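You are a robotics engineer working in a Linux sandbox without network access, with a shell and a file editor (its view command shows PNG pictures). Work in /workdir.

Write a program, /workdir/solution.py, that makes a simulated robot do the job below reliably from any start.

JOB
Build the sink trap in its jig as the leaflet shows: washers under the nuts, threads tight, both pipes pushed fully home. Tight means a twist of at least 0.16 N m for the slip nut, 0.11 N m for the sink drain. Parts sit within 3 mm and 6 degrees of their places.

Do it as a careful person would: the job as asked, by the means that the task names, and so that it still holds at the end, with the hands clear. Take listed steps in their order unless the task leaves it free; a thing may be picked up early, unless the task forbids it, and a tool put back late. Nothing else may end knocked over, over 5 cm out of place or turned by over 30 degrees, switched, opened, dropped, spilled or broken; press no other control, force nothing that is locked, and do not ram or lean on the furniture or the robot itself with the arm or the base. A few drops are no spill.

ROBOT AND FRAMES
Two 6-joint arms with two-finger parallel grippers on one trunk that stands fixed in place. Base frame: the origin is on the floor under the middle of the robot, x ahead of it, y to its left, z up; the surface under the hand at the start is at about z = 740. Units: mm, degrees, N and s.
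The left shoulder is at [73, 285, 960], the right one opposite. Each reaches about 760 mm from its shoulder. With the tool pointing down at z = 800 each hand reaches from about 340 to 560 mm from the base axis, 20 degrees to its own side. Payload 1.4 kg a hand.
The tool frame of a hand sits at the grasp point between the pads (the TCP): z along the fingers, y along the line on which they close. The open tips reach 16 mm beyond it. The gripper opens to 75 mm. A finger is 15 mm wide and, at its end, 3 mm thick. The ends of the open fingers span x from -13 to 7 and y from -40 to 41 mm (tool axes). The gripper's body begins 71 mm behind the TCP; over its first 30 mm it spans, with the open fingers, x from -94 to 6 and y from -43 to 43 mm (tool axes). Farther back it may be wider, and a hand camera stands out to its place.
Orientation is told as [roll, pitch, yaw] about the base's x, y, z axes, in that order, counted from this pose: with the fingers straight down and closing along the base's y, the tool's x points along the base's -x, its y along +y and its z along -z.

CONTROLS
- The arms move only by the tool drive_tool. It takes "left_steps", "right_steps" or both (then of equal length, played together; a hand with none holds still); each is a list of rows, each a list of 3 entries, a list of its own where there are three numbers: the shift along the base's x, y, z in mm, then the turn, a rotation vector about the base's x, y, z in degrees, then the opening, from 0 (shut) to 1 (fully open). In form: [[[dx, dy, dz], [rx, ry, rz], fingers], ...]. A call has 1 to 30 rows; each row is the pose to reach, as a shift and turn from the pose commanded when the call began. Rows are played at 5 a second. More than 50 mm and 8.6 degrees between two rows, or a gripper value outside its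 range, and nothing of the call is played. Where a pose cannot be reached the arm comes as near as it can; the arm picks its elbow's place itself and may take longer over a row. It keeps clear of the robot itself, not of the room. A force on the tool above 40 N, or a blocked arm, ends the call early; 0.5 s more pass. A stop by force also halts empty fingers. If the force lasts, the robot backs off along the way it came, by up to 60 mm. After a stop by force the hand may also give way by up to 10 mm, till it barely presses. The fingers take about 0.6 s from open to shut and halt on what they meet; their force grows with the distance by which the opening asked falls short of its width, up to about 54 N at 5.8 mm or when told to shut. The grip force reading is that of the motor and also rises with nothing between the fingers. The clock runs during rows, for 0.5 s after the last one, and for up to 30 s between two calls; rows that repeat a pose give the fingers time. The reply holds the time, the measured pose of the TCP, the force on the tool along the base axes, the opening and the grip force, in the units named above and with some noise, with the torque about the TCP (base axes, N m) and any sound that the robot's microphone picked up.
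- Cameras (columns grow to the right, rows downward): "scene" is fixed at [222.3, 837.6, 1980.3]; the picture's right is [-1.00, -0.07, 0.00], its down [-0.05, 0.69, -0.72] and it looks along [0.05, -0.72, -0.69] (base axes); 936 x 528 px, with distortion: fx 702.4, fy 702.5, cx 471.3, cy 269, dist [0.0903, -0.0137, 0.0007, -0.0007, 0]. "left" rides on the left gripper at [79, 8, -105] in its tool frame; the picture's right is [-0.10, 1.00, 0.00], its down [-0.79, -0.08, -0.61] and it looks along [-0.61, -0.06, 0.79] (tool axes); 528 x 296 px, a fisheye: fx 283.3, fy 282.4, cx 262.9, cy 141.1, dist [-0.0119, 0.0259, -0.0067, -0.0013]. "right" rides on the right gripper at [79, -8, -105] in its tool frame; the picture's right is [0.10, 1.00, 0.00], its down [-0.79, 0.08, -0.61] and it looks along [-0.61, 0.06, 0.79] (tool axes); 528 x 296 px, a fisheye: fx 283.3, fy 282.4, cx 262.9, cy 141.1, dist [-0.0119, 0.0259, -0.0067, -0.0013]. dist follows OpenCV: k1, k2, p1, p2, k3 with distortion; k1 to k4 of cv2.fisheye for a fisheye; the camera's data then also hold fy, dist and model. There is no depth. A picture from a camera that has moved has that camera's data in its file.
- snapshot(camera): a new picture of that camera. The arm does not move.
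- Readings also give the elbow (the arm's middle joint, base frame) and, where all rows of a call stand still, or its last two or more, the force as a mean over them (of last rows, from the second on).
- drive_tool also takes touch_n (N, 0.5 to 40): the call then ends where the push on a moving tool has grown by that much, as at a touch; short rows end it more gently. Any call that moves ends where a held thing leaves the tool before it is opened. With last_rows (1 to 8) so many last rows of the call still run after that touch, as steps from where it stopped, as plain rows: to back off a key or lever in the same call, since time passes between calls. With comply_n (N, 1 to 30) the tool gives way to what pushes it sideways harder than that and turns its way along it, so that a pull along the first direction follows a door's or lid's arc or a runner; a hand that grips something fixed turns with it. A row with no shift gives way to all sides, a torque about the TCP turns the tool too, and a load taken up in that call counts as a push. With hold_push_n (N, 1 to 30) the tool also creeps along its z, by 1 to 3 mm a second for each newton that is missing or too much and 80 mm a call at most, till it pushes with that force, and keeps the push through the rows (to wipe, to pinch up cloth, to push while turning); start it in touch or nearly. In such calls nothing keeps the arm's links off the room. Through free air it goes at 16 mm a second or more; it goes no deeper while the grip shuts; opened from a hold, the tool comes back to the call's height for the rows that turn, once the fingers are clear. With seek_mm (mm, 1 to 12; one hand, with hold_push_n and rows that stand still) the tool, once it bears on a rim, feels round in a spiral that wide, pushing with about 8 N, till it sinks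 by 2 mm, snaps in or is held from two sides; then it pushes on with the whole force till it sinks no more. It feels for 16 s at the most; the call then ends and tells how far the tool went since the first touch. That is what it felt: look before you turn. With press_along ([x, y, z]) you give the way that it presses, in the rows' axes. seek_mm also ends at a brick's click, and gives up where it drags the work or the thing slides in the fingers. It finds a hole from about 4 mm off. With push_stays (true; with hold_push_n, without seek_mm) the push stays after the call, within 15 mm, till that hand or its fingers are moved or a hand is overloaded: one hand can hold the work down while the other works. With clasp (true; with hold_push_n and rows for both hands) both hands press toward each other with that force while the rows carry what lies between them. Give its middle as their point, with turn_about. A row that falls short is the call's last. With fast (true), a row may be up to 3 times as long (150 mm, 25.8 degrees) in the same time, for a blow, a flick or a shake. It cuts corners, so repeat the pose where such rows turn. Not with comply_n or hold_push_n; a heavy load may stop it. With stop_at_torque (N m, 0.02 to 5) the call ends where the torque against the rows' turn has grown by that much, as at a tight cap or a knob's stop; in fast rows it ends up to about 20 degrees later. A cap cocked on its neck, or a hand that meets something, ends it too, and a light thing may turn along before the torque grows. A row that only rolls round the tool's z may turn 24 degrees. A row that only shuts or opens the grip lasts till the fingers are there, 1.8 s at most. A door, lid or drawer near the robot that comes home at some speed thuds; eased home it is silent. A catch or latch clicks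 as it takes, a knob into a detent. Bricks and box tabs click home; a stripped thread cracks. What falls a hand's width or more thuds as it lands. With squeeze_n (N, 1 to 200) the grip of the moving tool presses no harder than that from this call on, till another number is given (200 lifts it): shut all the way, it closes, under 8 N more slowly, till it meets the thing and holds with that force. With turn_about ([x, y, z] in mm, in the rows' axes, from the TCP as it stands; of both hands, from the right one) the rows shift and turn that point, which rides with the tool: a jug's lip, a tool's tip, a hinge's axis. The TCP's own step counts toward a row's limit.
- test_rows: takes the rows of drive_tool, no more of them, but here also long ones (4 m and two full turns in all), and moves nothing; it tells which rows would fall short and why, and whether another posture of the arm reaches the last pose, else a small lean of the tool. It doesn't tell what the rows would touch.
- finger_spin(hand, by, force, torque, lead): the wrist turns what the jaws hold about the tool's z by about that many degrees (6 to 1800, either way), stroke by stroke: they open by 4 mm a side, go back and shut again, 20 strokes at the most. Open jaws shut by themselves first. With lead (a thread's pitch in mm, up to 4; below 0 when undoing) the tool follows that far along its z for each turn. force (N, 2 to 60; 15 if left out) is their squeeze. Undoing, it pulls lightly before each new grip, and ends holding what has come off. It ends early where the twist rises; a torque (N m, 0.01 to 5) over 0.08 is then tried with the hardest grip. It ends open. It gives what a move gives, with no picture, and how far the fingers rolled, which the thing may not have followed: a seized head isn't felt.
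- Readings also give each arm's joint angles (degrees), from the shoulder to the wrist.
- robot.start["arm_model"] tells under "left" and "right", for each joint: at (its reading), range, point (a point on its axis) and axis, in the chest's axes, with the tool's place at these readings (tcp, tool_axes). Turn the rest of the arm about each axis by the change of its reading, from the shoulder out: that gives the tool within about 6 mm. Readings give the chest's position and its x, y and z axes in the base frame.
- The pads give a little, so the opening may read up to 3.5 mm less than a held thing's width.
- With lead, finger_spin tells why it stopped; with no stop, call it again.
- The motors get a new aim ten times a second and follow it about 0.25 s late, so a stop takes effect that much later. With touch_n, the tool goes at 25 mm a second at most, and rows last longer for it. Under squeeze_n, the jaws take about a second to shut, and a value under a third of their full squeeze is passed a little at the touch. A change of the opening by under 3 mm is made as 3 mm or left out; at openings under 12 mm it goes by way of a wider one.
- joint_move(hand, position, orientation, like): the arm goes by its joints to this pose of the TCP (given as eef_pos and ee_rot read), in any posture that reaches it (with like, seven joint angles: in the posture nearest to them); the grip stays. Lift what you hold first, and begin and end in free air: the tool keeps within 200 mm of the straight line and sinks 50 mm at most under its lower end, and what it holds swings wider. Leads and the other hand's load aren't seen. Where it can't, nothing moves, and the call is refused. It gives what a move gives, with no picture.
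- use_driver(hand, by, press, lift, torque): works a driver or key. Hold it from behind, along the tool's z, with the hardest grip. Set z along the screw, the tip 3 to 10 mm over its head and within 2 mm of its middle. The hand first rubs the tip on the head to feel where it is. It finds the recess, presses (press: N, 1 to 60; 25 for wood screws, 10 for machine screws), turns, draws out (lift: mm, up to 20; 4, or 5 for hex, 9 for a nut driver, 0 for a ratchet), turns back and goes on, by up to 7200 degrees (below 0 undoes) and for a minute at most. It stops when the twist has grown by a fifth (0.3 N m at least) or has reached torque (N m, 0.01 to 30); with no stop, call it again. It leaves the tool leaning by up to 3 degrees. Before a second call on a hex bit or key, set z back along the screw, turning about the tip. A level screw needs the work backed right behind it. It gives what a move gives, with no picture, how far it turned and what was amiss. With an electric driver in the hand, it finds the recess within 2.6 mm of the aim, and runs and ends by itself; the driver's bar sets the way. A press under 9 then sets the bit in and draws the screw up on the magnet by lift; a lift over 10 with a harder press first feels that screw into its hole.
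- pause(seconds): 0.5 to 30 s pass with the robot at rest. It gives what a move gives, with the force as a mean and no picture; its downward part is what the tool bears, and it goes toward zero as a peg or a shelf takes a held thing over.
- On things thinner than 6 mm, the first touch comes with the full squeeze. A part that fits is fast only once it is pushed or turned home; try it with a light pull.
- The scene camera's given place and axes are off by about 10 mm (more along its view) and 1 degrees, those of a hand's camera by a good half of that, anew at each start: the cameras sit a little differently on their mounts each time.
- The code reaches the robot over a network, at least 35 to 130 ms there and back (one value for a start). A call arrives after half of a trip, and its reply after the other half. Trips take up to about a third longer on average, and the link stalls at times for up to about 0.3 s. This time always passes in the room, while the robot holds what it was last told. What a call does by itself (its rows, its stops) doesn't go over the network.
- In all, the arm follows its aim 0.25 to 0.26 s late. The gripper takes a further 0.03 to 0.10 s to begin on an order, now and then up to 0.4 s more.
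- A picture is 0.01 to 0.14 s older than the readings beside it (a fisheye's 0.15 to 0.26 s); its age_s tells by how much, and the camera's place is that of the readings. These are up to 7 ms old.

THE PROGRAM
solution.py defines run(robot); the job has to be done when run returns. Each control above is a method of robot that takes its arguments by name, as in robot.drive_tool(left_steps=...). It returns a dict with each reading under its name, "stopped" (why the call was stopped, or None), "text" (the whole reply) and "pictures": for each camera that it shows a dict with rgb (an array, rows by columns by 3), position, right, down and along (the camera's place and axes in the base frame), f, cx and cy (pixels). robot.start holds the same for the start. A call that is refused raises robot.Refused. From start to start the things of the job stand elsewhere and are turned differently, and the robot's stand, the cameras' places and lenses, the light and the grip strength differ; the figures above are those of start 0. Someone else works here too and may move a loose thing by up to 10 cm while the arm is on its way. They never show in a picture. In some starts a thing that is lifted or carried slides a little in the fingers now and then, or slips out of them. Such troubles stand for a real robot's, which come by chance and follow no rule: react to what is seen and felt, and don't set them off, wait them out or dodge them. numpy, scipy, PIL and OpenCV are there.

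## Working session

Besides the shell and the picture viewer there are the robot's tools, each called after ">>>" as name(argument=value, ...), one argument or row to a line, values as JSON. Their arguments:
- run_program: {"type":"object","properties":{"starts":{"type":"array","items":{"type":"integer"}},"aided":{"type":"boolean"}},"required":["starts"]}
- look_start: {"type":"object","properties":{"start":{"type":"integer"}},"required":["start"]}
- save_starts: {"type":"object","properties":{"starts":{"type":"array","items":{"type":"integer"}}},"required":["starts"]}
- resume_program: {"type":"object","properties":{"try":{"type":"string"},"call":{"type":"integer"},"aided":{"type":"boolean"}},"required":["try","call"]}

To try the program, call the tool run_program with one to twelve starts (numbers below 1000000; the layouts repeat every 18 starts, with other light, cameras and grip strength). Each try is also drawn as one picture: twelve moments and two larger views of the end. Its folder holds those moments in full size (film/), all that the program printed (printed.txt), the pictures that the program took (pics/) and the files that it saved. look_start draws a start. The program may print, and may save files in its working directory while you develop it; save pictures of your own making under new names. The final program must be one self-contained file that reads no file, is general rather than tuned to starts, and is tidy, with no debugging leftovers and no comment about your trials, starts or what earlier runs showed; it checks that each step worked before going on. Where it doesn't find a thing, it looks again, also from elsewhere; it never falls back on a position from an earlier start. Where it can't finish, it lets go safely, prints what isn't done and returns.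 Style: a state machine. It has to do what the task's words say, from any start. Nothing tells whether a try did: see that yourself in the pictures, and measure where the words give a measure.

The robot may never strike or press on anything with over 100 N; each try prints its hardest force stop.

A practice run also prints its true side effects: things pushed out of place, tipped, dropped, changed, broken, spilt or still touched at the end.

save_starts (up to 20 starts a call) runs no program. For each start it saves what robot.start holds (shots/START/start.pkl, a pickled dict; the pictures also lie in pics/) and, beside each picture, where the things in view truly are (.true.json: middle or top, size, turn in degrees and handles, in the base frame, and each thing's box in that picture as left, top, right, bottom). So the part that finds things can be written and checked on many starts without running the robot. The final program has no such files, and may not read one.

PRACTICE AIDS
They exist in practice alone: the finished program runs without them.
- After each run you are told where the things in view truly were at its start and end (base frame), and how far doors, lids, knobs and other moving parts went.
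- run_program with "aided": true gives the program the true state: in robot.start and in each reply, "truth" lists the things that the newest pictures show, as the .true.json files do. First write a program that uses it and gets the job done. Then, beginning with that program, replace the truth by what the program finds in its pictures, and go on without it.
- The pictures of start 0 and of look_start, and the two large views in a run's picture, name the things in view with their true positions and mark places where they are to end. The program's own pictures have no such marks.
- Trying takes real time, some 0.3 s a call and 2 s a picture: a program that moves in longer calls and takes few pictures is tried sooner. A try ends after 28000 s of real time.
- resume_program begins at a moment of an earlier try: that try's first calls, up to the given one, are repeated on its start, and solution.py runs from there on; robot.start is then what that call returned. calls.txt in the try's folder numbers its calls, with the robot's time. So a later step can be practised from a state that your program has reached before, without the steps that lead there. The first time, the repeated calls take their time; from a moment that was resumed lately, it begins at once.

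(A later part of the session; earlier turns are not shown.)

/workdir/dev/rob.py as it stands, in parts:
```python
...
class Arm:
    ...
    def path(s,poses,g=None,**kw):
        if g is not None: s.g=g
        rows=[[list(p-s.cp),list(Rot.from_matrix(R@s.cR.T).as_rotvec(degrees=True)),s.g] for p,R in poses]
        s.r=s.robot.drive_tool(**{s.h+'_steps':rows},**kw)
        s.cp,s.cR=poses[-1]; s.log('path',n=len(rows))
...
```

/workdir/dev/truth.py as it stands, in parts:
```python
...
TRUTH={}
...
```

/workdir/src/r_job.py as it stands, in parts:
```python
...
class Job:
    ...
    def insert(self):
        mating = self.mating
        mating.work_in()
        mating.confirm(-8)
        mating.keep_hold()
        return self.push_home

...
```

```bash
cd /workdir; cat src/n_route.py src/o_gauge.py src/p_handle.py
```

```text
# ---------------------------------------------------------------- how a part gets from where it is to where it goes

BACK_OFF, LIFT = 45.0, 30.0
Move = collections.namedtuple('Move', 'kind arm tool grip width opening', defaults=(None,) * 4)


def posture_cost(q, least=5.0):
    """How awkward joint angles are; infinite within `least` degrees of a limit."""
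    margin = joint_margin(q)
    cost = (2 * np.maximum(15 - margin, 0) + 0.6 * np.maximum(80 - q[..., 2], 0) + 1.2 * np.maximum(62 - q[..., 2], 0)
            + 0.2 * np.abs(q[..., 4] - 90) + 0.04 * np.abs(q[..., 5]))
    return np.where(margin > least, cost, np.inf)


def drawn_back(tool, distance=BACK_OFF):
    return tool @ shift(np.multiply.outer(distance, -UP))


class Route:
    """Plans the picks, hand-overs and rests on the table that bring one part home, or out of the way."""
    PICK, PASS, PUT, DOUBT = 30.0, 110.0, 70.0, 12.0

    def __init__(self, bench, part, aside=False, ignoring=()):
        self.bench, self.part, self.aside = bench, part, aside
        self.things = bench.things(part, *ignoring) + [TRUNK]
        self.grips, self.widths, self.costs = part.grips, part.widths, part.grip_costs
        self.holder = bench.holder(part)
        if self.holder:
            self.grips = np.concatenate([self.grips, [inv(self.holder.hold)]])
            self.widths, self.costs = np.append(self.widths, self.holder.width), np.append(self.costs, 0.0)
        self.rests = self.resting_places() + [part.pose]
        self.goal = part.goal()
        self.homing = {arm: self.homing_costs(arm) for arm in bench.arms}

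    def plan(self):
        start = (self.holder, len(self.grips) - 1) if self.holder else (None, -1)
        return cheapest_route(start, self.moves, lambda state: state == 'home' or (self.aside and state[0] is None and state[1] >= 0), 900)

    def resting_places(self):
        part, places = self.part, []
        for spot in self.bench.free_spots(part, self.aside):
            for tilt in part.tilts[:1] if part.is_round else part.tilts:
                yaws = range(0, 360, 45) if tilt % 180 else [0]
                places += [shift(spot) @ rot_z(yaw) @ part.resting(tilt) for yaw in yaws]
        return places

    def is_held(self, arm, g):
        """Whether this is the grip that the arm has now, which is judged more mildly."""
        return self.holder is arm and g == len(self.grips) - 1

    # -- what is in reach

    def reach_costs(self, arm, pose, away, g=slice(None), turned=IDENTITY):
        """Costs, by grip and spin, of holding the part at a pose, moving it by `away` and drawing the hand back."""
        tools = pose @ self.part.spins @ self.grips[g][..., None, :, :]
        least = 2.0 if self.is_held(arm, g) else 5.0
        cost = posture_cost(arm.links.joints(tools), least)
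        usable = np.isfinite(cost)
        further = [shift(away) @ tools[usable], drawn_back(tools[usable])]
        if turned is not IDENTITY:
            further.append(pose @ turned @ inv(pose) @ tools[usable])
        cost[usable] = (cost[usable] + sum(posture_cost(arm.links.joints(T), least) for T in further)) / (1 + len(further))
        return tools, cost

    def homing_cost(self, arm, g=slice(None)):
        """As reach_costs, for the part's place; grips are dearer the less the camera sees of the joint."""
        part = self.part
        tools, cost = self.reach_costs(arm, self.goal, -part.run * self.goal[:3, :3] @ part.way, g, part.turned)
        seen = apply(inv(self.grips[g] @ arm.seat), [part.mouth + 12 * part.way])[..., 0, :]
        off = np.degrees(np.arctan2(np.abs(seen[..., :2]), seen[..., 2:])) - [30, 20]
        aslant = np.degrees(np.arccos(np.clip(np.abs(self.grips[g][..., :3, 2] @ part.way), 0, 1)))
        return tools, cost + (3 * np.maximum(off, 0).sum(-1) + 0.4 * np.maximum(aslant - 25, 0) + self.costs[g])[..., None]

    def homing_costs(self, arm):
        costs = self.homing_cost(arm)[1].min(1)
        if self.holder is arm:
            costs[-1] = self.homing_cost(arm, len(costs) - 1)[1].min()
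        return costs + (np.inf if self.aside else 0.0)

    def estimate(self, arm):
        """For each grip, a guess of the cost still to come."""
        best = min(costs.min() for costs in self.homing.values())
        return np.full(len(self.grips), self.PUT) if self.aside else np.minimum(self.homing[arm], best + self.PASS + 25)

    # -- what has room

    def room_for(self, arm, tool, pose, width, away, least):
        """Test a grip on the part at a pose. Returns a cost and the opening with which to come or go, or None."""
        things = self.things + self.bench.parked_arm(arm.other)
        carried = arm.links.joints(shift(np.outer([0, 0.3, 0.6, 1], away)) @ tool)
        if gaps(arm_balls(arm, carried, hand_balls(arm.side, width + 3)), things).min() < least:
            return None
        if gaps(arm_balls(arm, carried[-1], load_balls(self.part, inv(tool) @ pose)), things) < 1.0:
            return None
        things = things + [Thing('itself', self.part.shape, pose=pose)]
        empty, best = arm.links.joints(drawn_back(tool, np.linspace(0, BACK_OFF, 7))), None
        for play in (22, 14, 8):
            opening = min(width + play, FULL_OPENING)
            balls = arm_balls(arm, empty, hand_balls(arm.side, opening))
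            gap = gaps(balls, things)
            if gap.min() > least and gap[-1] > 8:
                bulk = gaps(balls[:, balls[0, :, 3] > 7], things).min()
                cost = 4 * max(5 - gap.min(), 0) + 3 * max(12 - bulk, 0) + 0.5 * (22 - play)
                best = min(best or (np.inf,), (cost, opening)) if bulk > 4 else best
        return best

    def test(self, kind, arm, g, pose):
        away = LIFT * UP if kind != 'place' else -self.part.run * pose[:3, :3] @ self.part.way
        tools, costs = self.homing_cost(arm, g) if kind == 'place' else self.reach_costs(arm, pose, away, g)
        least_cost, costs = costs.min(), costs + self.bench.distaste(arm, arm.links.joints(tools))
        results, least = [], -2.5 if self.is_held(arm, g) else 0.7
        for s in np.argsort(costs)[:18:1 if self.part.is_round and kind == 'pick' else 3]:
            room = self.room_for(arm, tools[s], pose, self.widths[g], away, least) if np.isfinite(costs[s]) else None
            if room:
                move = Move(kind, arm, tools[s], inv(pose) @ tools[s] if kind == 'pick' else self.grips[g], self.widths[g], room[1])
                results.append((costs[s] - least_cost + room[0] - self.DOUBT, move))
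                if room[0] < 15 or len(results) > 3:
                    break
        return min(results, key=lambda result: result[0], default=None)

    def test_pass(self, giver, g, h):
        """Find where the giver, with grip g, can hold out the part for the other hand to take with grip h."""
        taker, options = giver.other, []
        openings = [min(self.widths[k] + 20, FULL_OPENING) for k in (g, h)]
        for spin in self.part.spins[::3]:
            across = inv(self.grips[g]) @ spin @ self.grips[h]
            backs = np.linspace(0, BACK_OFF, 4)
            apart = min(ball_gap(moved_balls(drawn_back(across, backs), hand_balls(taker.side, openings[1])), hand_balls(giver.side, self.widths[g])),
                        ball_gap(moved_balls(drawn_back(IDENTITY, backs), hand_balls(giver.side, openings[0])),
                                 moved_balls(across, hand_balls(taker.side, self.widths[h]))))
            if apart > 5:
                tools, costs = self.bench.meeting_places(giver)
                costs = costs + posture_cost(taker.links.joints(tools @ across), 8) + 3 * max(14 - apart, 0)
                options += [(costs[i], tools[i], across, spin) for i in np.argsort(costs)[:10] if np.isfinite(costs[i])]
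        for cost, tool, across, spin in sorted(options, key=lambda option: option[0])[:14]:
            giving, taking = giver.links.joints(drawn_back(tool, backs)), taker.links.joints(drawn_back(tool @ across, backs))
            if min(joint_margin(giving).min(), joint_margin(taking).min()) < 5:
                continue
            load = load_balls(self.part, inv(self.grips[g]))
            first, second = arm_balls(giver, giving, hand_balls(giver.side, 75)), arm_balls(taker, taking, hand_balls(taker.side, 75))
            bulky = first[0, :, 3] > 20
            if (min(gaps(balls, self.things).min() for balls in (first, second, moved_balls(tool, load))) > 30
                    and min(ball_gap(first[:, bulky], second[0]), ball_gap(second[:, bulky], first[0])) > 20):
                return cost - 25 - self.DOUBT, Move('pass', taker, tool, spin @ self.grips[h], self.widths[h], openings[1])
        return None

    def moves(self, state):
        arm, k = state
        if arm is None:
            for arm in self.bench.arms:
                costs, rest = self.reach_costs(arm, self.rests[k], LIFT * UP)[1].min(1) + self.costs, self.estimate(arm)
                for g in np.flatnonzero(np.isfinite(costs[:len(self.part.grips)])):
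                    yield self.PICK + costs[g] + self.DOUBT, rest[g], (arm, g), functools.partial(self.test, 'pick', arm, g, self.rests[k])
            return
        if np.isfinite(self.homing[arm][k]):
            yield self.homing[arm][k] + self.DOUBT, 0.0, 'home', functools.partial(self.test, 'place', arm, k, self.goal)
        if self.part.passable and not self.aside:
            rest = self.estimate(arm.other)[:len(self.part.grips)]
            for h in np.argsort(rest + self.bench.chance.uniform(0, 30, len(rest)))[:150]:
                if np.isinf(self.homing[arm.other][h]) or self.can_place(arm.other, h):
                    yield self.PASS + 25 + self.costs[h] + self.DOUBT, rest[h], (arm.other, h), functools.partial(self.test_pass, arm, k, h)
        rest = 0.0 if self.aside else self.PICK + min(self.estimate(arm).min(), self.estimate(arm.other).min()) + 25
        costs = self.reach_costs(arm, np.array(self.rests[:-1])[:, None], LIFT * UP, k)[1].min(1) if len(self.rests) > 1 else []
        for r in np.flatnonzero(np.isfinite(costs)):
            yield self.PUT + costs[r] + self.DOUBT, rest, (None, r), functools.partial(self.test, 'put', arm, k, self.rests[r])

    @functools.lru_cache(maxsize=None)
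    def can_place(self, arm, g):
        return self.test('place', arm, g, self.goal) is not None


# ---------------------------------------------------------------- watching a hand at work

LOOSE = np.array([4.0, 4.0, 1.0, 2.0, 2.0, 3.0])  # doubts about a pose: shift, then turn
DROPPED = np.array([1.5, 1.5, 2.5, 4.0, 4.0, 1.5])
HANDED = np.array([4.0, 4.0, 4.0, 2.0, 2.0, 2.0])
GRIPPED = np.array([1.5, 0.3, 1.5, 0.7, 3.0, 0.7])
SLID = np.array([5.0, 0.5, 5.0, 2.0, 10.0, 2.0])


class Gauge:
    """Follows, picture by picture, how a hand and the part in it stand toward a target.

    It corrects the arm's joint angles, the pose of the part in the hand, and those of the target and all it sits on.
    """
    DRIFT = np.array([0.2, 0.25, 0.25, 0.5, 0.5, 0.5])

    def __init__(self, bench, arm, target=None, doubt=None, in_hand=GRIPPED):
        self.bench, self.arm, self.target = bench, arm, target
        self.doubts = {arm.held: in_hand} if arm.held else {}
        while isinstance(target, Part):
            self.doubts[target] = doubt if target is self.target and doubt is not None else target.play
            target = target.base if target.fitted else None
        self.first_doubt = np.diag(np.concatenate([self.DRIFT, *self.doubts.values()]) ** 2)
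        self.doubt, self.support = self.first_doubt, {}

    def watched(self):
        standing = [self.bench.jig] + [part for part in self.bench.parts if part.fitted]
        return list(dict.fromkeys((standing if self.target in standing else []) + list(self.doubts)))

    def pose_of(self, thing, nudges):
        """A thing's pose once the nudges are made; a held thing's is in the tool's frame."""
        T = nudges.get(thing, IDENTITY)
        if thing is self.arm.held:
            return T @ self.arm.hold
        if isinstance(thing, Part) and thing.fitted:
            return self.pose_of(thing.base, nudges) @ thing.local @ about(thing.pivot, T)
        return about(thing.middle, T) @ thing.pose

    def look(self, touched=False):
        """Take a picture and learn from it. Returns the share of each thing's outline that it bears out."""
        arm, watched, bend = self.arm, self.watched(), self.bench.parts[0]
        for thing in self.doubts:
            thing.rein_in()
        picture = self.bench.look(arm)
        q = arm.true_joints(picture.q, picture.lead)
        screens = in_camera(picture, self.bench.screens(arm, *watched))

        def nudges_of(x):
            return dict(zip(self.doubts, map(nudge, x[6:].reshape(-1, 6))))

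        def poses_of(x):
            into, nudges = inv(arm.links.tool(q + x[:6]) @ arm.seat), nudges_of(x)
            return [(inv(arm.seat) if thing is arm.held else into) @ self.pose_of(thing, nudges) for thing in watched]

        def outlines_at(x):
            placed = [(thing.shape, T) for thing, T in zip(watched, poses_of(x))]
            return [Outline(picture, *one, screens + [other for other in placed if other is not one]) for one in placed]

        def attempt(x, reaches, forgetting):
            prior = np.linalg.inv(self.doubt + forgetting * self.first_doubt)
            x, _ = fit(poses_of, outlines_at(x), prior, reaches, x)
            outlines = outlines_at(x)
            x, information = fit(poses_of, outlines, prior, (2, 2), x)
            return {thing: outline.support(T) for thing, outline, T in zip(watched, outlines, poses_of(x))}, x, information, outlines

        def merit(support, x, information, outlines):
            weights = [np.sqrt(outline.count) * (1.0 if thing in self.doubts else 0.5) + 1e-6 for thing, outline in zip(watched, outlines)]
            return np.average(list(support.values()), weights=weights)

        starts = [np.zeros(len(self.doubt))]
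        if touched and bend.done and bend in self.doubts:
            rolls = np.array([-ROLL, 0, ROLL]) - bend.deviation()[4]
            starts += [roll * np.eye(len(self.doubt))[-2] for roll in rolls if abs(roll) > 1.5]
        best = max((attempt(x, (4, 3), 0.6 if touched else 0.06) for x in starts), key=lambda found: merit(*found))
        for width in (1.0, 4.0, 2.0):
            weak = [thing for thing in (self.target, arm.held) if thing and best[0][thing] < 0.9 * max(self.support.get(thing, 1.0), 0.8)]
            if weak:
                outlines = [outline if thing in weak else None for thing, outline in zip(watched, outlines_at(best[1]))]
                found = attempt(sought(poses_of, outlines, width * self.first_doubt, best[1], self.bench.chance), (3,), width)
                best = found if merit(*found) > merit(*best) + 0.03 else best
        self.support, x, information, outlines = best
        note('gauge', self, picture, outlines, poses_of(x), x)
        self.doubt, arm.drift = np.linalg.inv(information), arm.drift + x[:6]
        for thing, pose in reversed([(thing, self.pose_of(thing, nudges_of(x))) for thing in self.doubts]):
            if thing is arm.held:
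                arm.hold = pose
            else:
                thing.pose = pose
        return self.support


# ---------------------------------------------------------------- taking, handing over and putting down

class Lost(Trouble):
    def __init__(self, part):
        super().__init__('the %s is not where it should be' % part.name)


def checked(stopped, doing):
    if stopped:
        raise Trouble('the hand was stopped while %s' % doing)


def find_thread(bench, part):
    """Look at the tailpiece till it is clear which end is threaded, and make that its upper end."""
    pictures, votes = [], 0.0
    for _ in range(5):
        for picture in bench.look_at(part.middle, len(pictures) + 1, pictures):
            pictures.append(picture)
            score, pose = bench.judge(part, part.pose, [picture])
            if score < 0.45:
                raise Lost(part)
            votes += thread_vote(picture, inv(picture.pose) @ pose, in_camera(picture, bench.screens(picture.arm, part)))
            note('log', 'thread', score, votes)
        if len(pictures) > 1 and abs(votes) > 1.5:
            break
    if votes < 0:
        part.pose = part.pose @ about(part.shape.middle, rot_x(180))


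def stand_off(bench, move):
    """Bring a hand, opened as planned, to where it begins to reach for a part."""
    arm = move.arm
    arm.grip(move.opening)
    bench.go(arm, arm.links.joints(drawn_back(move.tool)))


def reach_in(bench, part, move, planned, doubt):
    """From the stand-off, put the open fingers round the part, watching it on the way."""
    arm = move.arm
    gauge = Gauge(bench, arm, part, doubt)
    aim = Aim(PAD, UP, across=1.6 * part.leeway, along=part.leeway, tilt=2.0, spin=2.0)

    def goal():
        return likeness(part, part.pose, planned) @ move.grip

    play = (move.opening - move.width) / 2
    for back in (22.0, 8.0):
        checked(arm.glide(drawn_back(goal(), back)), 'reaching for the ' + part.name)
        arm.settle(drawn_back(goal(), back), Aim(PAD, arm.tool()[:3, 2], across=0.4 * play, along=4.0, tilt=3.0))
        if gauge.look()[part] < 0.35:
            raise Lost(part)
    arm.settle(goal(), aim)
    gauge.look()
    left = arm.settle(goal(), aim)
    note('reached', arm, left, difference(arm.tool(), goal()))


def close_on(part, move):
    """Shut the fingers on the part and note how it lies in them."""
    arm = move.arm
    hold = inv(arm.tool()) @ part.pose
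    arm.grip(0.0, part.squeeze)
    note('closed', arm, move.width)
    if not max(move.width - 7, 1.5) < arm.opening < move.width + 4:
        raise Trouble('the fingers did not close on the ' + part.name)
    slip = as_nudge(likeness(part, hold, inv(move.grip)) @ move.grip) * [1, 0, 1, 0, 1, 0]
    arm.held, arm.hold, arm.width = part, nudge(slip) @ inv(move.grip), move.width


def is_empty(arm):
    return arm.opening < max(arm.width - 9, 1.5)


def sees_hold(bench, arm):
    """Whether the part is still in the hand; if it has slid there, this finds out how."""
    hold = arm.hold
    for doubt in () if is_empty(arm) else (GRIPPED, SLID, SLID, 2 * SLID):
        if Gauge(bench, arm, in_hand=doubt).look()[arm.held] > 0.45:
            return True
        arm.hold = hold
    return False


def check_hold(bench, arm):
    if not sees_hold(bench, arm):
        raise Trouble('the %s has slipped' % arm.held.name)


def let_go(arm, opening):
    """Open the hand and draw it back."""
    part = arm.held
    arm.grip(opening)
    arm.held = None
    checked(arm.glide(drawn_back(arm.tool())), 'leaving the ' + part.name)


def pick(bench, part, move):
    arm, planned = move.arm, part.pose
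    bench.park(arm.other)
    stand_off(bench, move)
    picture = bench.look(arm)
    score, pose = bench.judge(part, part.pose, [picture])
    note('spotted', part, score, pose, picture)
    if score < 0.45:
        raise Lost(part)
    part.pose = pose
    reach_in(bench, part, move, planned, LOOSE)
    close_on(part, move)
    checked(arm.glide(shift(LIFT * UP) @ arm.tool()), 'lifting the ' + part.name)
    check_hold(bench, arm)


def hand_over(bench, part, move):
    taker, giver = move.arm, move.arm.other
    bench.park(taker)
    bench.go(giver, giver.links.joints(move.tool))
    check_hold(bench, giver)
    part.pose = planned = giver.tool() @ giver.hold
    stand_off(bench, move._replace(tool=planned @ move.grip))
    Gauge(bench, taker, part, HANDED).look()
    reach_in(bench, part, move, planned, HANDED)
    close_on(part, move)
    let_go(giver, min(giver.width + 20, FULL_OPENING))
    check_hold(bench, taker)
    bench.park(giver)


def put(bench, part, move):
    arm, rest = move.arm, move.tool @ inv(move.grip)
    bench.park(arm.other)
    bench.go(arm, arm.links.joints(shift(LIFT * UP) @ move.tool))
    check_hold(bench, arm)
    goal = likeness(part, rest, arm.tool() @ arm.hold) @ inv(arm.hold)
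    checked(arm.glide(shift(4 * UP) @ goal), 'putting down the ' + part.name)
    arm.settle(shift(4 * UP) @ goal, Aim(PAD, across=3))
    checked(arm.glide(shift(-1.5 * UP) @ goal, pace=4), 'putting down the ' + part.name)
    part.pose = rest
    let_go(arm, move.opening)


def retreat(bench, arm):
    """Get a hand out of a tight spot: upward if it holds something, else opened and backward."""
    if arm.held is None and arm.fingers == 0 and arm.opening > 3:
        arm.grip(arm.opening + 13)
    if gaps(arm_balls(arm, arm.joints(), tool_balls(arm)), bench.obstacles(arm) + [CLUTTER] * (arm.held is None)) < 15:
        goals = [shift(way * UP) @ arm.tool() if arm.held else drawn_back(arm.tool(), way) for way in (40.0, 25.0, 10.0)]
        for goal in [goal for goal in goals if joint_margin(arm.links.joints(goal)) > 0][:1]:
            arm.glide(goal)


def set_down(bench, arm):
    """Lay what the hand holds on a free spot of the table, however it lies in the fingers."""
    part, balls, options = arm.held, tool_balls(arm, min(arm.opening + 16, FULL_OPENING)), []
    for spot in bench.free_spots(part, True):
        turns = outward(heading(spot - arm.links.base), bench.chance.uniform(-10, 50, 200), bench.chance.uniform(-115, 115, 200))
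        low = np.min(moved_balls(turns, balls) @ [0, 0, 1, -1.0], -1)
        middles = apply(turns, [apply(arm.hold, part.shape.middle)])[:, 0]
        tools = shift(np.column_stack([spot[:2] - middles[:, :2], TABLE_Z + 8 - low])) @ turns
        costs = middles[:, 2] - low + sum(0.1 * posture_cost(arm.links.joints(shift(up * UP) @ tools)) for up in (0, 60))
        costs[gaps(arm_balls(arm, arm.links.joints(tools), balls), bench.obstacles(arm, as_parked=True)) < 7] = np.inf
        options.append((costs.min(), tools[np.argmin(costs)]))
    cost, tool = min(options, key=lambda option: option[0], default=(np.inf, None))
    if np.isinf(cost):
        raise Trouble('there is nowhere to put the %s down' % part.name)
    bench.park(arm.other)
    bench.go(arm, arm.links.joints(shift(60 * UP) @ tool))
    arm.glide(tool, pace=6)
    part.lose(apply(arm.tool() @ arm.hold, part.shape.middle))
    let_go(arm, arm.opening + 16)
```

```bash
cd /workdir; cat src/j_space.py; cat src/g_models.py; cat dev/core.py | head -60; cat dev/t_path.py; ls dev
```

```text
# ---------------------------------------------------------------- keeping clear of things

FAR, ROOMY = 40.0, 22.0
LEVERS = np.radians([650.0, 600.0, 450.0, 260.0, 200.0, 110.0])  # mm that the hand moves for a degree of each joint
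LINK_BALLS = {1: [(0, 0, 80, 42), (0, 0, 140, 40), (0, 0, 200, 40), (0, 0, 264, 46)],
              2: [(-45, 0, 55, 40), (-60, 0, 105, 36), (-60, 0, 150, 36), (-60, 0, 195, 36), (-60, 0, 245, 46)],
              3: [(0, 0, 37, 40), (0, 0, 74, 46)]}
TRUNK = Thing('trunk', Shape([Box((-90, -440, 805), (168, 440, 905)), Box((-110, -65, 890), (20, 65, 1600))], (0, 0, 900), 700, 5.0),
              pose=IDENTITY)


def moved_balls(T, balls):
    balls = np.asarray(balls, float)
    P = apply(T, balls[:, :3])
    return np.concatenate([P, np.broadcast_to(balls[:, 3:], P.shape[:-1] + (1,))], -1)


def load_balls(thing, hold):
    """Balls that cover a thing held at pose `hold` in the tool's frame."""
    P = thing.shape.surface(14.0 if thing.shape.radius > 40 else 10.0)
    return moved_balls(hold, np.hstack([P, np.ones((len(P), 1))]))


def tool_balls(arm, opening=None):
    """Balls, in the tool's frame, that cover the hand and what it holds now."""
    balls = hand_balls(arm.side, arm.opening if opening is None else opening)
    return balls if arm.held is None else np.vstack([balls, load_balls(arm.held, arm.hold)])


def arm_balls(arm, q, on_tool):
    """The balls of the links, then those on the tool, in the base frame, for true joint angles q."""
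    F = arm.links.frames(q)
    return np.concatenate([moved_balls(F[k], balls) for k, balls in LINK_BALLS.items()] + [moved_balls(F[-1], on_tool)], -2)


def ball_thing(balls):
    middle = balls[:, :3].mean(0)
    radius = np.max(np.linalg.norm(balls[:, :3] - middle, axis=1) + balls[:, 3])
    return Thing('arm', Shape([Balls(balls)], middle, radius, 2.0), pose=IDENTITY)


def ball_things(balls):
    """An arm's balls as two obstacles: its links and its hand."""
    return [ball_thing(group) for group in np.split(balls, [sum(map(len, LINK_BALLS.values()))])]


def gaps_to_each(balls, things):
    """The least distance, up to FAR, from each set of balls to the table and to each of the things."""
    P, r = balls[..., :3], balls[..., 3]
    each = [np.min(P[..., 2] - TABLE_Z - r, -1)]
    for thing in things:
        gap, near = np.full(r.shape, FAR), np.linalg.norm(P - thing.middle, axis=-1) - r < thing.shape.radius + FAR
        if near.any():
            gap[near] = thing.distance(P[near]) - r[near]
        each.append(gap.min(-1))
    return np.minimum(each, FAR)


def gaps(balls, things):
    return gaps_to_each(balls, things).min(0)


def ball_gap(some, others):
    some, others = some.reshape(-1, 4), others.reshape(-1, 4)
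    return (cdist(some[:, :3], others[:, :3]) - some[:, 3:] - others[:, 3]).min()


def travel(a, b):
    """A measure, in mm, of the way between two sets of joint angles."""
    return np.linalg.norm((np.asarray(b) - a) * LEVERS, axis=-1)


def cheapest_route(start, moves, is_goal, effort=4000):
    """Best-first search that tests a move only once it looks best. Returns the moves' details, or None.

    moves(state) yields (cost, estimate of the rest, next state, test); test() gives None or (further cost, detail).
    """
    order = itertools.count()
    heap, reached = [(0.0, next(order), 0.0, start, None, [])], set()
    while heap and effort > 0:
        estimate, _, cost, state, test, route = heapq.heappop(heap)
        if state in reached:
            continue
        if test is not None:
            effort -= 1
            result = test()
            if result is not None:
                heapq.heappush(heap, (estimate + result[0], next(order), cost + result[0], state, None, route + [result[1]]))
        elif is_goal(state):
            return route
        else:
            reached.add(state)
            for step, rest, following, test in moves(state):
                heapq.heappush(heap, (cost + step + rest, next(order), cost + step, following, test, route))
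    return None


def find_path(arm, start, goal, on_tool, things, room, slope, chance):
    """Joint angles to pass through from start to goal, keeping `room` from all things.

    From those that are nearer than that at one of the ends, the way has to draw off at least at this slope.
    """
    ends = np.array([start, goal])
    tight = gaps_to_each(arm_balls(arm, ends, on_tool), things) - 1.5
    tools = arm.links.tool(ends)
    backed = [shift(0, 0, up) @ tools @ shift(0, 0, -back) for up, back in ((30, 0), (60, 0), (0, 50), (40, 40), (110, 0), (80, 60), (170, 50))]
    homes = [[q[0], *HOME[1:]] for q in ends] + [[q[0], -25, 90, *q[3:]] for q in ends]
    centres = np.vstack([ends, homes])
    scattered = centres[chance.integers(len(centres), size=60)] + chance.normal(size=(60, 6)) * [15, 15, 15, 20, 20, 30]
    vias = np.vstack([arm.links.joints(np.vstack(backed)), homes, scattered])
    vias = vias[joint_margin(vias) > 3]
    nodes = np.vstack([ends, vias[gaps(arm_balls(arm, vias, on_tool), things) > room]])

    def test(i, j):
        Q = np.linspace(nodes[i], nodes[j], int(travel(nodes[i], nodes[j]) / 12) + 2)
        needed = np.minimum(room, np.min(tight[..., None] + slope * travel(ends[:, None], Q), 1))
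        return (0.0, nodes[j]) if np.all(gaps_to_each(arm_balls(arm, Q, on_tool), things) > needed) else None

    def moves(i):
        for j, (step, rest) in enumerate(zip(travel(nodes[i], nodes), travel(nodes[1], nodes))):
            yield step + 40, rest, j, functools.partial(test, i, j)

    return cheapest_route(0, moves, lambda i: i == 1, 300)


def outward(azimuth, tilt, roll=0.0):
    """Orientation of a tool that leans from straight down toward an azimuth."""
    return rot_z(azimuth) @ rot_y(-np.asarray(tilt, float)) @ TOOL_DOWN @ rot_z(roll)


def viewpoints(arm, target, near, far, dip, chance, count=2500):
    """True joint angles at which the camera sees a target `dip` degrees beyond the fingertips, and their ranges."""
    R = outward(heading(target - arm.links.base) + chance.uniform(-55, 55, count), chance.uniform(-25, 45, count),
                chance.uniform(-45, 45, count))
    ranges = chance.uniform(near, far, count)
    seen = apply(arm.seat @ rot_x(dip), ranges[:, None] * UP)
    Q = arm.links.joints(shift(target) @ R @ shift(-seen))
    usable = joint_margin(Q) > 4
    return Q[usable], ranges[usable]


# ---------------------------------------------------------------- the jig and the parts
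# Each part's frame has z up as it is assembled, and its origin at its lowest point.

TABLE, NEUTRAL, WOOD, BROWN, BLUE, RED, UNKNOWN = range(7)
WHITE, CHROME = 7, 8  # two kinds of NEUTRAL


def rectangle(x0, x1, y0, y1, z):
    return [(x0, y0, z), (x1, y0, z), (x1, y1, z), (x0, y1, z), (x0, y0, z)]


def jig_shape():
    """The jig, with x from SINK to WALL and its labels toward -y."""
    plate, wall, cheek = 10.1, 85.8, 76.5
    solids, lines = [Box((-110, -60, 0), (110, 60, plate))], [rectangle(-110, 110, -60, 60, z) for z in (0, plate)]
    for s in (-1, 1):
        solids += [Box((s * 58.1, -32, plate), (s * 78.2, 32, wall - 1.7)), Box((s * 61, -32, plate), (s * 78.2, 32, wall))]
        lines += [rectangle(s * 19.8, s * 60.6, -53, -38.1, plate), rectangle(s * 61, s * 78.2, -32, 32, wall),
                  [(s * 78.2, -32, plate), (s * 78.2, 32, plate)]]
        for u in (-1, 1):
            solids.append(Box((s * 31.15, u * 17.9, plate), (s * 78.2, u * 32, cheek - 1.7)))
            lines += [[(s * 78.2, u * 32, wall), (s * 78.2, u * 32, plate), (s * 31.15, u * 32, plate),
                       (s * 31.15, u * 32, cheek), (s * 58.1, u * 32, cheek)],
                      [(s * 31.15, u * 32, plate), (s * 31.15, u * 17.9, plate), (s * 31.15, u * 17.9, cheek - 2.9)],
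                      [(s * 31.15, u * 32, cheek), (s * 31.15, u * 20.8, cheek)]]
    return Shape(solids + [Lines(*lines)], (0, 0, 30), 130, 1.5)


def turned_shape(profile, rings, hue=None):
    profile = np.array(profile, float)
    (radius, top), bottom = profile.max(0), profile[:, 1].min()
    return Shape([Turned(profile, profile[rings])], (0, 0, (top + bottom) / 2), np.hypot(radius, (top - bottom) / 2) + 1, 0.6, hue)


def bend_leg(length):
    profile = [(14, 0), (17.5, 0), (17.5, length - 30), (21.5, length - 28), (21.5, length), (20, length),
               (20, length - 3), (16.2, length - 3.1), (16.2, length - 26), (14, length - 26)]
    return Turned(profile, profile[3:6])


def pipe(length):
    return Turned([(14, 0), (16, 0), (16, length), (14, length)], [(16, length), (14, length)])


JIG = jig_shape()
BEND = Shape([(Elbow(40, 17.5, 180), shift(0, 0, 57.5) @ rot_x(-90)), (bend_leg(72.5), shift(-40, 0, 57.5)),
              (bend_leg(52.5), shift(40, 0, 57.5))], (0, 0, 70), 90)
WALL_ARM = Shape([(pipe(45), shift(0, 0, 45) @ rot_x(180)), (Elbow(30, 16, 90), shift(30, 0, 45) @ rot_x(90) @ rot_z(90)),
                  (pipe(125), shift(30, 0, 75) @ rot_y(90))], (70, 0, 50), 105)
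TAILPIECE = turned_shape([(14, 0), (16, 0), (16, 73.5), (16, 85), (14, 85)], [0, 1, 2, 3, 4])
NUT = turned_shape([(22, 0), (25.5, 0), (25.5, 18), (24.5, 20), (16.85, 20), (16.85, 16.6), (22, 16.6)], [0, 1, 3, 4, 5])
DRAIN = turned_shape([(16.5, 0), (20, 0), (20, 37), (29, 37), (29, 39), (18, 39), (16.5, 36.5)], [0, 1, 3, 4, 5])
FLANGE = turned_shape([(16.8, 0), (29, 0), (29, 6.7), (25.2, 11.7), (21.5, 16), (16.8, 16)], [0, 1, 2, 5])
WASHER = turned_shape([(16.5, 0), (18.1, 0), (19, 9.8), (16.5, 9.8)], [0, 1, 2, 3], BLUE)
GASKET = turned_shape([(10.6, 0), (13, 0), (13, 7.3), (16, 7.3), (16, 9.8), (10.6, 9.8)], [0, 1, 3, 4, 5], RED)
STRAINER = turned_shape([(0, 0), (16.5, 0), (16.5, 12), (21, 12), (21, 13.5), (3, 13.5), (3, 21), (6.3, 21), (6.3, 31.5),
                         (4.3, 33.5), (0, 33.5)], [1, 4, 7, 9])
BOARD = Shape([Box((-110, -67.5, 0), (110, 67.5, 14)), Lines(*[rectangle(-110, 110, -67.5, 67.5, z) for z in (0, 14)])],
              (0, 0, 7), 130, 1.5)
PEGS = Shape([(Turned([(0, 14), (r, 14), (r, top), (0, top)], []), shift(x, y, 0))
              for x, y, r, top in ((-75, -35, 17, 22), (-5, -35, 17, 22), (65, -35, 14, 22), (65, -35, 9, 25), (-75, 30, 13, 34))],
             (0, 0, 20), 110)
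LEAFLET = Shape([(Box((-225, 0, 0), (225, 150, 340)), rot_x(-30))], (0, 150, 110), 300, 3.0)
LEAFLET_FACE = apply(rot_x(-33), [(-222, 0, 0), (222, 0, 0), (222, 0, 340), (-222, 0, 340)])
JIG_LABELS = [np.array(rectangle(s * 17, s * 64, -56, -35, 10)[:4], float) for s in (-1, 1)]
import glob,os,pickle,json,time
for _f in sorted(glob.glob('/workdir/src/*.py')): exec(compile(open(_f).read(),_f,'exec'))
from lib import grid,show,zoom
np.set_printoptions(precision=2,suppress=True,linewidth=200)
def draw(pic,items,k=2,gain=1.,box=None,flip=True):
    """items: (outline, T) or (uv array, colour)"""
    im=cv2.resize(pic.rgb,None,fx=k,fy=k,interpolation=cv2.INTER_CUBIC)
    im=(255*np.clip(im/255.*gain,0,1)**.75).astype(np.uint8)
    for it in items:
        if isinstance(it[0],Outline):
            o,T=it
            if o.count<8: continue
            o.seek(T,2); e,w=o.errors(T,1.5); pts=zip(o.uv,[(0,255,0) if g else (255,0,0) for g in (abs(e)<1.2)&(w>.1)])
        else: pts=[(u,it[1]) for u in it[0]]
        for u,c in pts: cv2.circle(im,tuple(int(round(((a+.5)*k-.5)*16)) for a in u),14 if k>2 else 10,c,-1,cv2.LINE_AA,4)
    if box is not None:
        (cx,cy),w,h=box; x0=int(np.clip(cx-w/2,0,pic.width-w)); y0=int(np.clip(cy-h/2,0,pic.height-h)); im=im[y0*k:(y0+h)*k,x0*k:(x0+w)*k]
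    return np.ascontiguousarray(im[::-1,::-1]) if flip and pic.fisheye else im
from scipy.spatial import cKDTree
def refine_dims(make,D,views,free,its=4,prior=(20,20,20,5,5,5),reach=2.5,sd=2.,others=None,spacing=2.):
    """views: list of [pic,T]; T updated in place"""
    for it in range(its):
        sh=make(**D); sh2=[make(**{**D,k:D[k]+.1}) for k in free]
        H=np.eye(len(free))/sd**2; g=np.zeros(len(free)); sup=[]; es=[]
        for v in views:
            p,U=v[:2]; ot=v[2] if len(v)>2 else ()
            o=Outline(p,sh,U,ot,spacing=spacing)
            if o.count<10: continue
            x,_=fit(lambda x:[U@nudge(x)],[o],prior,(reach,2)); U=v[1]=U@nudge(x)
            o=Outline(p,sh,U,ot,spacing=spacing); sup.append(o.support(U)); o.seek(U,reach); e,w=o.errors(U,reach*.4); es.append(e[w>.3])
            eye=inv(U)[:3,3]; uv=p.project(apply(U,o.points))
            dn=lambda Q:np.sum((p.project(apply(U,Q))-uv)*o.normal,1)
            Jp=np.stack([dn(apply(nudge(1e-3*a),o.points))*1e3 for a in np.eye(6)],1); Jd=[]
            for s2 in sh2:
                Q,A=s2.edges(eye,.25); d,i=cKDTree(np.hstack([Q,A*3])).query(np.hstack([o.points,o.along*3]))
                dd=Q[i]-o.points; dd-=o.along*np.sum(dd*o.along,1)[:,None]
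                Jd.append(np.where(d<.6,dn(o.points+dd),0)/.1)
            Jd=np.stack(Jd,1); A=Jp.T@(Jp*w[:,None])+np.diag(1/np.square(prior)); B=Jp.T@(Jd*w[:,None]); K=np.linalg.solve(A,B)
            H+=Jd.T@(Jd*w[:,None])-B.T@K; g+=Jd.T@(e*w)-K.T@(Jp.T@(e*w))
        dx=-np.linalg.solve(H,g)
        for k,d in zip(free,dx): D[k]=round(float(D[k]+np.clip(d*1.3,-1,1)),2)
        print('support %.3f rms %.3f'%(np.mean(sup),np.concatenate(es).std()),{k:D[k] for k in free})
    print('sd',dict(zip(free,np.sqrt(np.diag(np.linalg.inv(H))).round(2).tolist())))
    return D
NOTES={}
def note(kind,*a):
    if kind in NOTES: NOTES[kind](*a)
from ck import *
np.set_printoptions(linewidth=200,suppress=True,precision=1)
def load(run,call,state):
    return restore(f'/workdir/runs/{run}/ck_{call}_{state}.pkl')[0]
for run,call,state in (('059_start19',497,'bring'),('059_start25',418,'bring'),('059_start25',747,'bring'),('059_start24',501,'bring'),('059_start24',479,'handle')):
    job=load(run,call,state); b=job.bench; m=job.move; arm=m.arm
    if state=='bring': q=arm.links.joints(Mating(b,job.part,m).tool_at(-job.part.run))
    else: q=arm.links.joints(drawn_back(m.tool)); arm.other.q=PARKED; arm.opening=m.opening
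    things=b.obstacles(arm)
    path=find_path(arm,arm.joints(),q,tool_balls(arm),things+[CLUTTER],b.chance)
    print(run,call,arm.name,'from',arm.joints(),'vias',len(path),q)
    a=arm.joints()
    for v in path:
        Q=np.array(arm.eased(a,v)); a=v
        B=arm_balls(arm,Q,tool_balls(arm)); G=np.array([gaps(B,[t]) for t in things])
        print('  n',len(Q),'gap',G.min(0).astype(int)[-16:],{things[i].name for i in G.argmin(0)[G.min(0)<28]}); print('  z',arm.links.tool(Q)[-16:,2,3].astype(int))
__pycache__
a.txt
arm1.py
arm2.py
b.txt
brief.sh
cache0.pkl
cache1.pkl
cache10.pkl
cache11.pkl
cache12.pkl
cache13.pkl
cache14.pkl
cache15.pkl
cache16.pkl
cache17.pkl
cache2.pkl
cache3.pkl
cache4.pkl
cache5.pkl
cache6.pkl
cache7.pkl
cache8.pkl
cache9.pkl
cal7.pkl
cal7.py
cal8.py
cem0.py
cem1.py
ck.py
col0.py
core.py
dim1.py
ed.py
exp.py
find0.py
find1.py
fing.pkl
fing0.py
fing1.py
g.py
gz.py
jig0.py
jig1.py
jig2.py
jigT.pkl
jigT2.pkl
last.sh
leaf0.py
lib.py
log.txt
mem.py
mkb.py
ortho0.py
ov.py
ov0.png
ov1.png
ov2.png
parts1.py
plan0.py
plan15.pkl
plan17.pkl
plan2.pkl
plan7.pkl
plan9.pkl
rec.py
reg.py
rob.py
sh.sh
survey0.py
t1.py
t2.py
t_mock.py
t_path.py
tap0.py
thr.pkl
thr0.py
truth.py
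v.png
v1.py
```

```bash
cd /workdir; cat dev/plan0.py; cat dev/mkb.py; cat dev/truth.py | cut -c1-250 | head -20; grep -n "class Thing" -A32 src/*.py | cut -d- -f3- ; grep -n "def support" -A14 src/c_vision.py
```

```text
from ck import *
def desc(p,m):
    if m.kind=='pass': return 'pass>%s z%d'%(m.arm.name[0],apply(m.grip,PAD)[2])
    return '%s %s z%d t%d j3=%d o%d'%(m.kind,m.arm.name[0],apply(m.grip,PAD)[2],angle_between(m.tool[:3,2],-UP),m.arm.links.joints(m.tool)[2],m.opening-m.width)
def plan_all(b):
    for p in b.parts:
        t=time.time(); r=Route(b,p).plan(); print('  %-11s %.1fs'%(p.name,time.time()-t),' | '.join(desc(p,m) for m in r) if r else None)
        p.pose=p.goal(); p.fitted=True
if __name__=='__main__':
  for s in sys.argv[1:]: print(s); plan_all(restore(f'plan{s}.pkl'))
from ck import *
for s in map(int,sys.argv[1:]):
    b=restore(sorted(glob.glob(f'../runs/014_start{s}/bench.pkl'))[-1]); P=b.calibrated_pictures()
    b.pegs.pose=b.board.pose=None; b.parts=make_parts(b.jig)
    b.identify([b.board],P); b.pegs.pose=b.board.pose
    b.identify([p for p in b.parts if p.shape.radius>60 or p.colour in(BLUE,RED)],P); b.identify([p for p in b.parts if p.pose is None],P); b.note_bare_table(P); b.unseen.pose=None; b.pictures=[]
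    for a in b.arms: a.width=0
    save(b,0.5,f'plan{s}.pkl')
import json,os,glob
TRUTH={}
for s in os.listdir('/workdir/shots'):
    for f in glob.glob(f'/workdir/shots/{s}/pics/*.true.json'):
        for t in json.load(open(f))['things']:
            L=TRUTH.setdefault(int(s)%18,[])
            if not any(u['name']==t['name'] and sum(abs(a-b) for a,b in zip(u['centre'],t['centre']))<8 for u in L): L.append(t)
src/i_find.py:5:class Thing:
    """Something on the table. tilts are the turns about its x in which it can come to rest, the usual one first."""

    def __init__(self, name, shape, colour=CHROME, tilts=(0,), is_round=True, pose=None):
        self.name, self.shape, self.colour, self.tilts, self.is_round, self.pose = name, shape, colour, tilts, is_round, pose

    @property
    def middle(self):
        return apply(self.pose, self.shape.middle)

    def resting(self, tilt):
        """Its pose when it rests with this tilt, its middle over the origin."""
        T = rot_x(tilt) @ shift(-self.shape.middle)
        return shift(0, 0, -apply(T, self.shape.surface(1.5))[:, 2].min()) @ T

    def distance(self, P):
        return self.shape.distance(apply(inv(self.pose), P))


def evidence(picture, colour):
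    """For each pixel, how much it speaks for (up to 1) or against (down to -1) a thing of this colour."""
    votes = np.array([-1, -1, -1, -1, -1, -1, 0], np.float32)
    votes[NEUTRAL] = 0 if colour == BLUE else -1
    votes[NEUTRAL if colour in (WHITE, CHROME) else colour] = 1
    if colour == WHITE:  # white bleeds into its darker surroundings
        return cv2.erode(votes[picture.kind], np.ones((3, 3), np.uint8))
    return votes[picture.kind]


def stencil(xy, cell, half, sure=slice(None)):
    """Weights on a square grid that add up to 1 over the sure points and to -1 over a band round all of them."""
    def covered(points):
        mask = np.zeros((2 * half + 1, 2 * half + 1), np.uint8)
201:    def support(self, T):
202-        """Share of the outline that lies on picture edges."""
203-        if self.count < 8:
204-            return 0.0
205-        self.seek(T, 2)
206-        error, weight = self.errors(T, 1.5)
207-        return float(np.mean((np.abs(error) < 1.2) & (weight > 0.1)))
208-
209-
210-def linearised(poses_of, x):
211-    """The poses for the numbers x, and how each pose is nudged by each number."""
212-    poses = np.array(poses_of(x))
213-    return poses, np.stack([1e3 * as_nudge(inv(poses) @ np.array(poses_of(x + 1e-3 * e))) for e in np.eye(len(x))], -1)
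214-
215-
```

```bash
cd /workdir/runs; for s in 18 19 20 21 22 23 24 25 26; do echo "== $s"; grep -A3 'STATE bring \(slip nut\|sink drain\)' 059_start$s/log.txt | grep '#gauge' | sed 's/drift.*//' | cut -c1-150 | head -5; done
```

```text
== 18
309 #gauge r jig 0.94/53 bend 0.77/159 washer 0.58/95 washer 1.00/81 nut 0.87/207 
531 #gauge r jig 0.96/415 bend 0.78/189 washer 0.96/53 washer 0.74/53 nut 0.72/223 nut 0.86/276 
581 #gauge r jig 0.87/269 bend 0.81/99 washer 0.89/37 washer 0.47/47 nut 0.78/150 nut 0.87/278 
612 #gauge r jig 0.88/206 bend 0.22/139 washer 0.00/72 washer 0.00/56 nut 0.02/171 nut 0.67/274 
== 19
367 #gauge l jig 0.89/53 bend 0.85/218 washer 0.00/142 washer 0.93/95 nut 0.94/159 
499 #gauge r jig 0.33/372 bend 0.87/157 washer 0.00/23 washer 0.77/151 nut 0.79/178 nut 0.90/208 
== 20
315 #gauge l jig 0.93/122 bend 0.84/263 washer 0.67/75 washer 0.89/114 nut 0.83/187 
592 #gauge l jig 0.95/78 bend 0.85/203 washer 0.55/38 washer 0.64/100 nut 0.88/191 nut 0.94/179 
1243 #gauge l jig 0.00/0 bend 0.00/0 washer 0.00/0 washer 0.00/0 nut 0.00/0 nut 0.00/0 tailpiece 0.77/65 arm 0.89/70 flange 0.86/93 gasket 0.71/87 dra
== 21
380 #gauge l jig 0.82/142 bend 0.80/269 washer 0.40/89 washer 0.92/99 nut 0.90/200 
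502 #gauge l jig 0.88/108 bend 0.85/236 washer 0.31/52 washer 0.55/78 nut 0.71/209 nut 0.88/196 
== 22
324 #gauge l jig 0.84/87 bend 0.86/242 washer 0.75/114 washer 0.91/111 nut 0.88/194 
430 #gauge l jig 0.79/95 bend 0.28/201 washer 0.00/66 washer 0.12/147 nut 0.77/234 
501 #gauge l jig 0.85/93 bend 0.89/195 washer 0.74/38 washer 0.34/93 nut 0.72/217 nut 0.97/208 
== 23
339 #gauge l jig 0.88/52 bend 0.63/225 washer 0.64/145 washer 0.83/107 nut 0.82/152 
459 #gauge l jig 0.92/64 bend 0.79/208 washer 0.34/38 washer 0.54/85 nut 0.82/216 nut 0.83/183 
== 24
375 #gauge l jig 0.85/78 bend 0.87/237 washer 0.73/131 washer 0.95/95 nut 0.93/148 
504 #gauge r jig 0.03/184 bend 0.33/136 washer 0.00/0 washer 0.00/118 nut 1.00/14 nut 0.89/195 
== 25
421 #gauge l jig 0.83/48 bend 0.78/205 washer 0.05/159 washer 0.86/111 nut 0.91/199 
749 #gauge l jig 0.89/344 bend 0.96/168 washer 0.00/5 washer 0.50/22 nut 0.71/75 nut 0.93/194 
818 #gauge l jig 0.77/93 bend 0.83/161 washer 0.00/73 washer 0.69/106 nut 0.74/268 nut 0.95/201 
== 26
301 #gauge l jig 0.84/49 bend 0.82/211 washer 0.68/133 washer 0.93/109 nut 0.87/186 
478 #gauge r jig 0.93/182 bend 0.86/201 washer 0.95/21 washer 0.73/142 nut 0.87/110 nut 0.90/191 
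```

```bash
cd /workdir; ls runs | tr '\n' ' '; echo; ls -la runs/014_start9/ | head -20; cat dev/t_mock.py | head -50; python - <<'E'
import sys; sys.path.insert(0,'/workdir/dev')
from truth import TRUTH
for t in TRUTH[9]: print({k:v for k,v in t.items() if k not in('box','handles')})
E
```

```text
002_start1 003_start4 004_start9 005_start9 006_start4 007_start4 008_start4 008_start5 010_start0 011_start0 011_start1 011_start2 011_start3 011_start4 011_start5 011_start6 011_start7 011_start8 012_start10 012_start11 012_start12 012_start13 012_start14 012_start15 012_start16 012_start17 012_start9 013_start0 013_start11 014_start11 014_start15 014_start17 014_start2 014_start7 014_start9 015_start11 016_start11 017_start7 018_start2 018_start7 019_start2 020_start2 021_start2 022_start2 023_start2 024_start2 025_start2 026_start2 027_start2 028_start2 028_start3 028_start4 028_start7 029_start2 029_start3 029_start7 030_start3 031_start3 032_start3 033_start3 034_start3 035_start3 036_start3 037_start3 038_start10 038_start2 038_start3 038_start4 038_start6 038_start7 039_start3 040_start3 041_start3 042_start3 043_start3 044_start3 045_start3 046_start3 047_start3 048_start3 049_start3 050_start3 051_start3 052_start3 053_start3 054_start3 055_start3 056_start3 057_start3 058_start3 059_start18 059_start19 059_start20 059_start21 059_start22 059_start23 059_start24 059_start25 059_start26 060_start21 061_start23 062_start23 
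total 45316
drwxr-xr-x   4 agent agent     4096 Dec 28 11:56 .
drwxr-xr-x 104 agent agent     4096 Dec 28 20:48 ..
-rw-r--r--   1 agent agent 45086189 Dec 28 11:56 bench.pkl
-rw-r--r--   1 agent agent     2100 Jan  1  1970 calls.txt
drwxr-xr-x   2 agent agent     4096 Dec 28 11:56 film
-rw-r--r--   1 agent agent  1279312 Jan  1  1970 film.png
drwxr-xr-x   2 agent agent     4096 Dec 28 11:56 pics
-rw-r--r--   1 agent agent       51 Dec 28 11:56 printed.txt
-rw-r--r--   1 agent agent      733 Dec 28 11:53 solution.py
"""dry run against an ideal robot with stale pictures, to catch slips of the pen"""
from exp import *
class Mock:
    Refused=KeyError
    def __init__(s,start,job=None): s.start=start
{'name': 'trap bend', 'centre': [459.0, -20.0, 760.0], 'size': [123.0, 43.0, 130.0], 'yaw': -92.0, 'tilt': 87, 'foot_top_z': [734.0, 786.0]}
{'name': 'slip washer', 'centre': [468.0, -390.0, 767.0], 'size': [38.0, 38.0, 10.0], 'yaw': -99.0, 'tilt': 0, 'foot_top_z': [762.0, 772.0]}
{'name': 'slip washer', 'centre': [457.0, -460.0, 767.0], 'size': [38.0, 38.0, 10.0], 'yaw': -99.0, 'tilt': 0, 'foot_top_z': [762.0, 772.0]}
{'name': 'wall flange', 'centre': [482.0, 249.0, 748.0], 'size': [58.0, 58.0, 16.0], 'yaw': 103.0, 'tilt': 0, 'foot_top_z': [740.0, 756.0]}
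{'name': 'tailpiece gasket', 'centre': [446.0, -529.0, 767.0], 'size': [32.0, 32.0, 10.0], 'yaw': -99.0, 'tilt': 0, 'foot_top_z': [762.0, 772.0]}
{'name': 'drain strainer', 'centre': [427.0, -301.0, 757.0], 'size': [42.0, 42.0, 34.0], 'yaw': 78.0, 'tilt': 0, 'foot_top_z': [740.0, 774.0]}
{'name': 'slip nut', 'centre': [663.0, 40.0, 750.0], 'size': [52.0, 52.0, 20.0], 'yaw': 142.0, 'tilt': 0, 'foot_top_z': [740.0, 760.0]}
{'name': 'slip nut', 'centre': [582.0, 127.0, 750.0], 'size': [52.0, 52.0, 20.0], 'yaw': 66.0, 'tilt': 0, 'foot_top_z': [740.0, 760.0]}
{'name': 'chrome tailpiece', 'centre': [452.0, -199.0, 768.0], 'size': [32.0, 32.0, 85.0], 'yaw': -3.0, 'tilt': 90, 'foot_top_z': [752.0, 784.0]}
{'name': 'wall arm', 'centre': [477.0, -684.0, 756.0], 'size': [171.0, 32.0, 91.0], 'yaw': -15.0, 'tilt': 90, 'foot_top_z': [740.0, 772.0]}
{'name': 'sink drain', 'centre': [750.0, 72.0, 759.0], 'size': [58.0, 58.0, 39.0], 'yaw': -91.0, 'tilt': 0, 'foot_top_z': [740.0, 779.0]}
{'name': 'peg board', 'centre': [491.0, -470.0, 757.0], 'size': [220.0, 135.0, 34.0], 'yaw': -99.0, 'tilt': 0, 'foot_top_z': [740.0, 774.0]}
```

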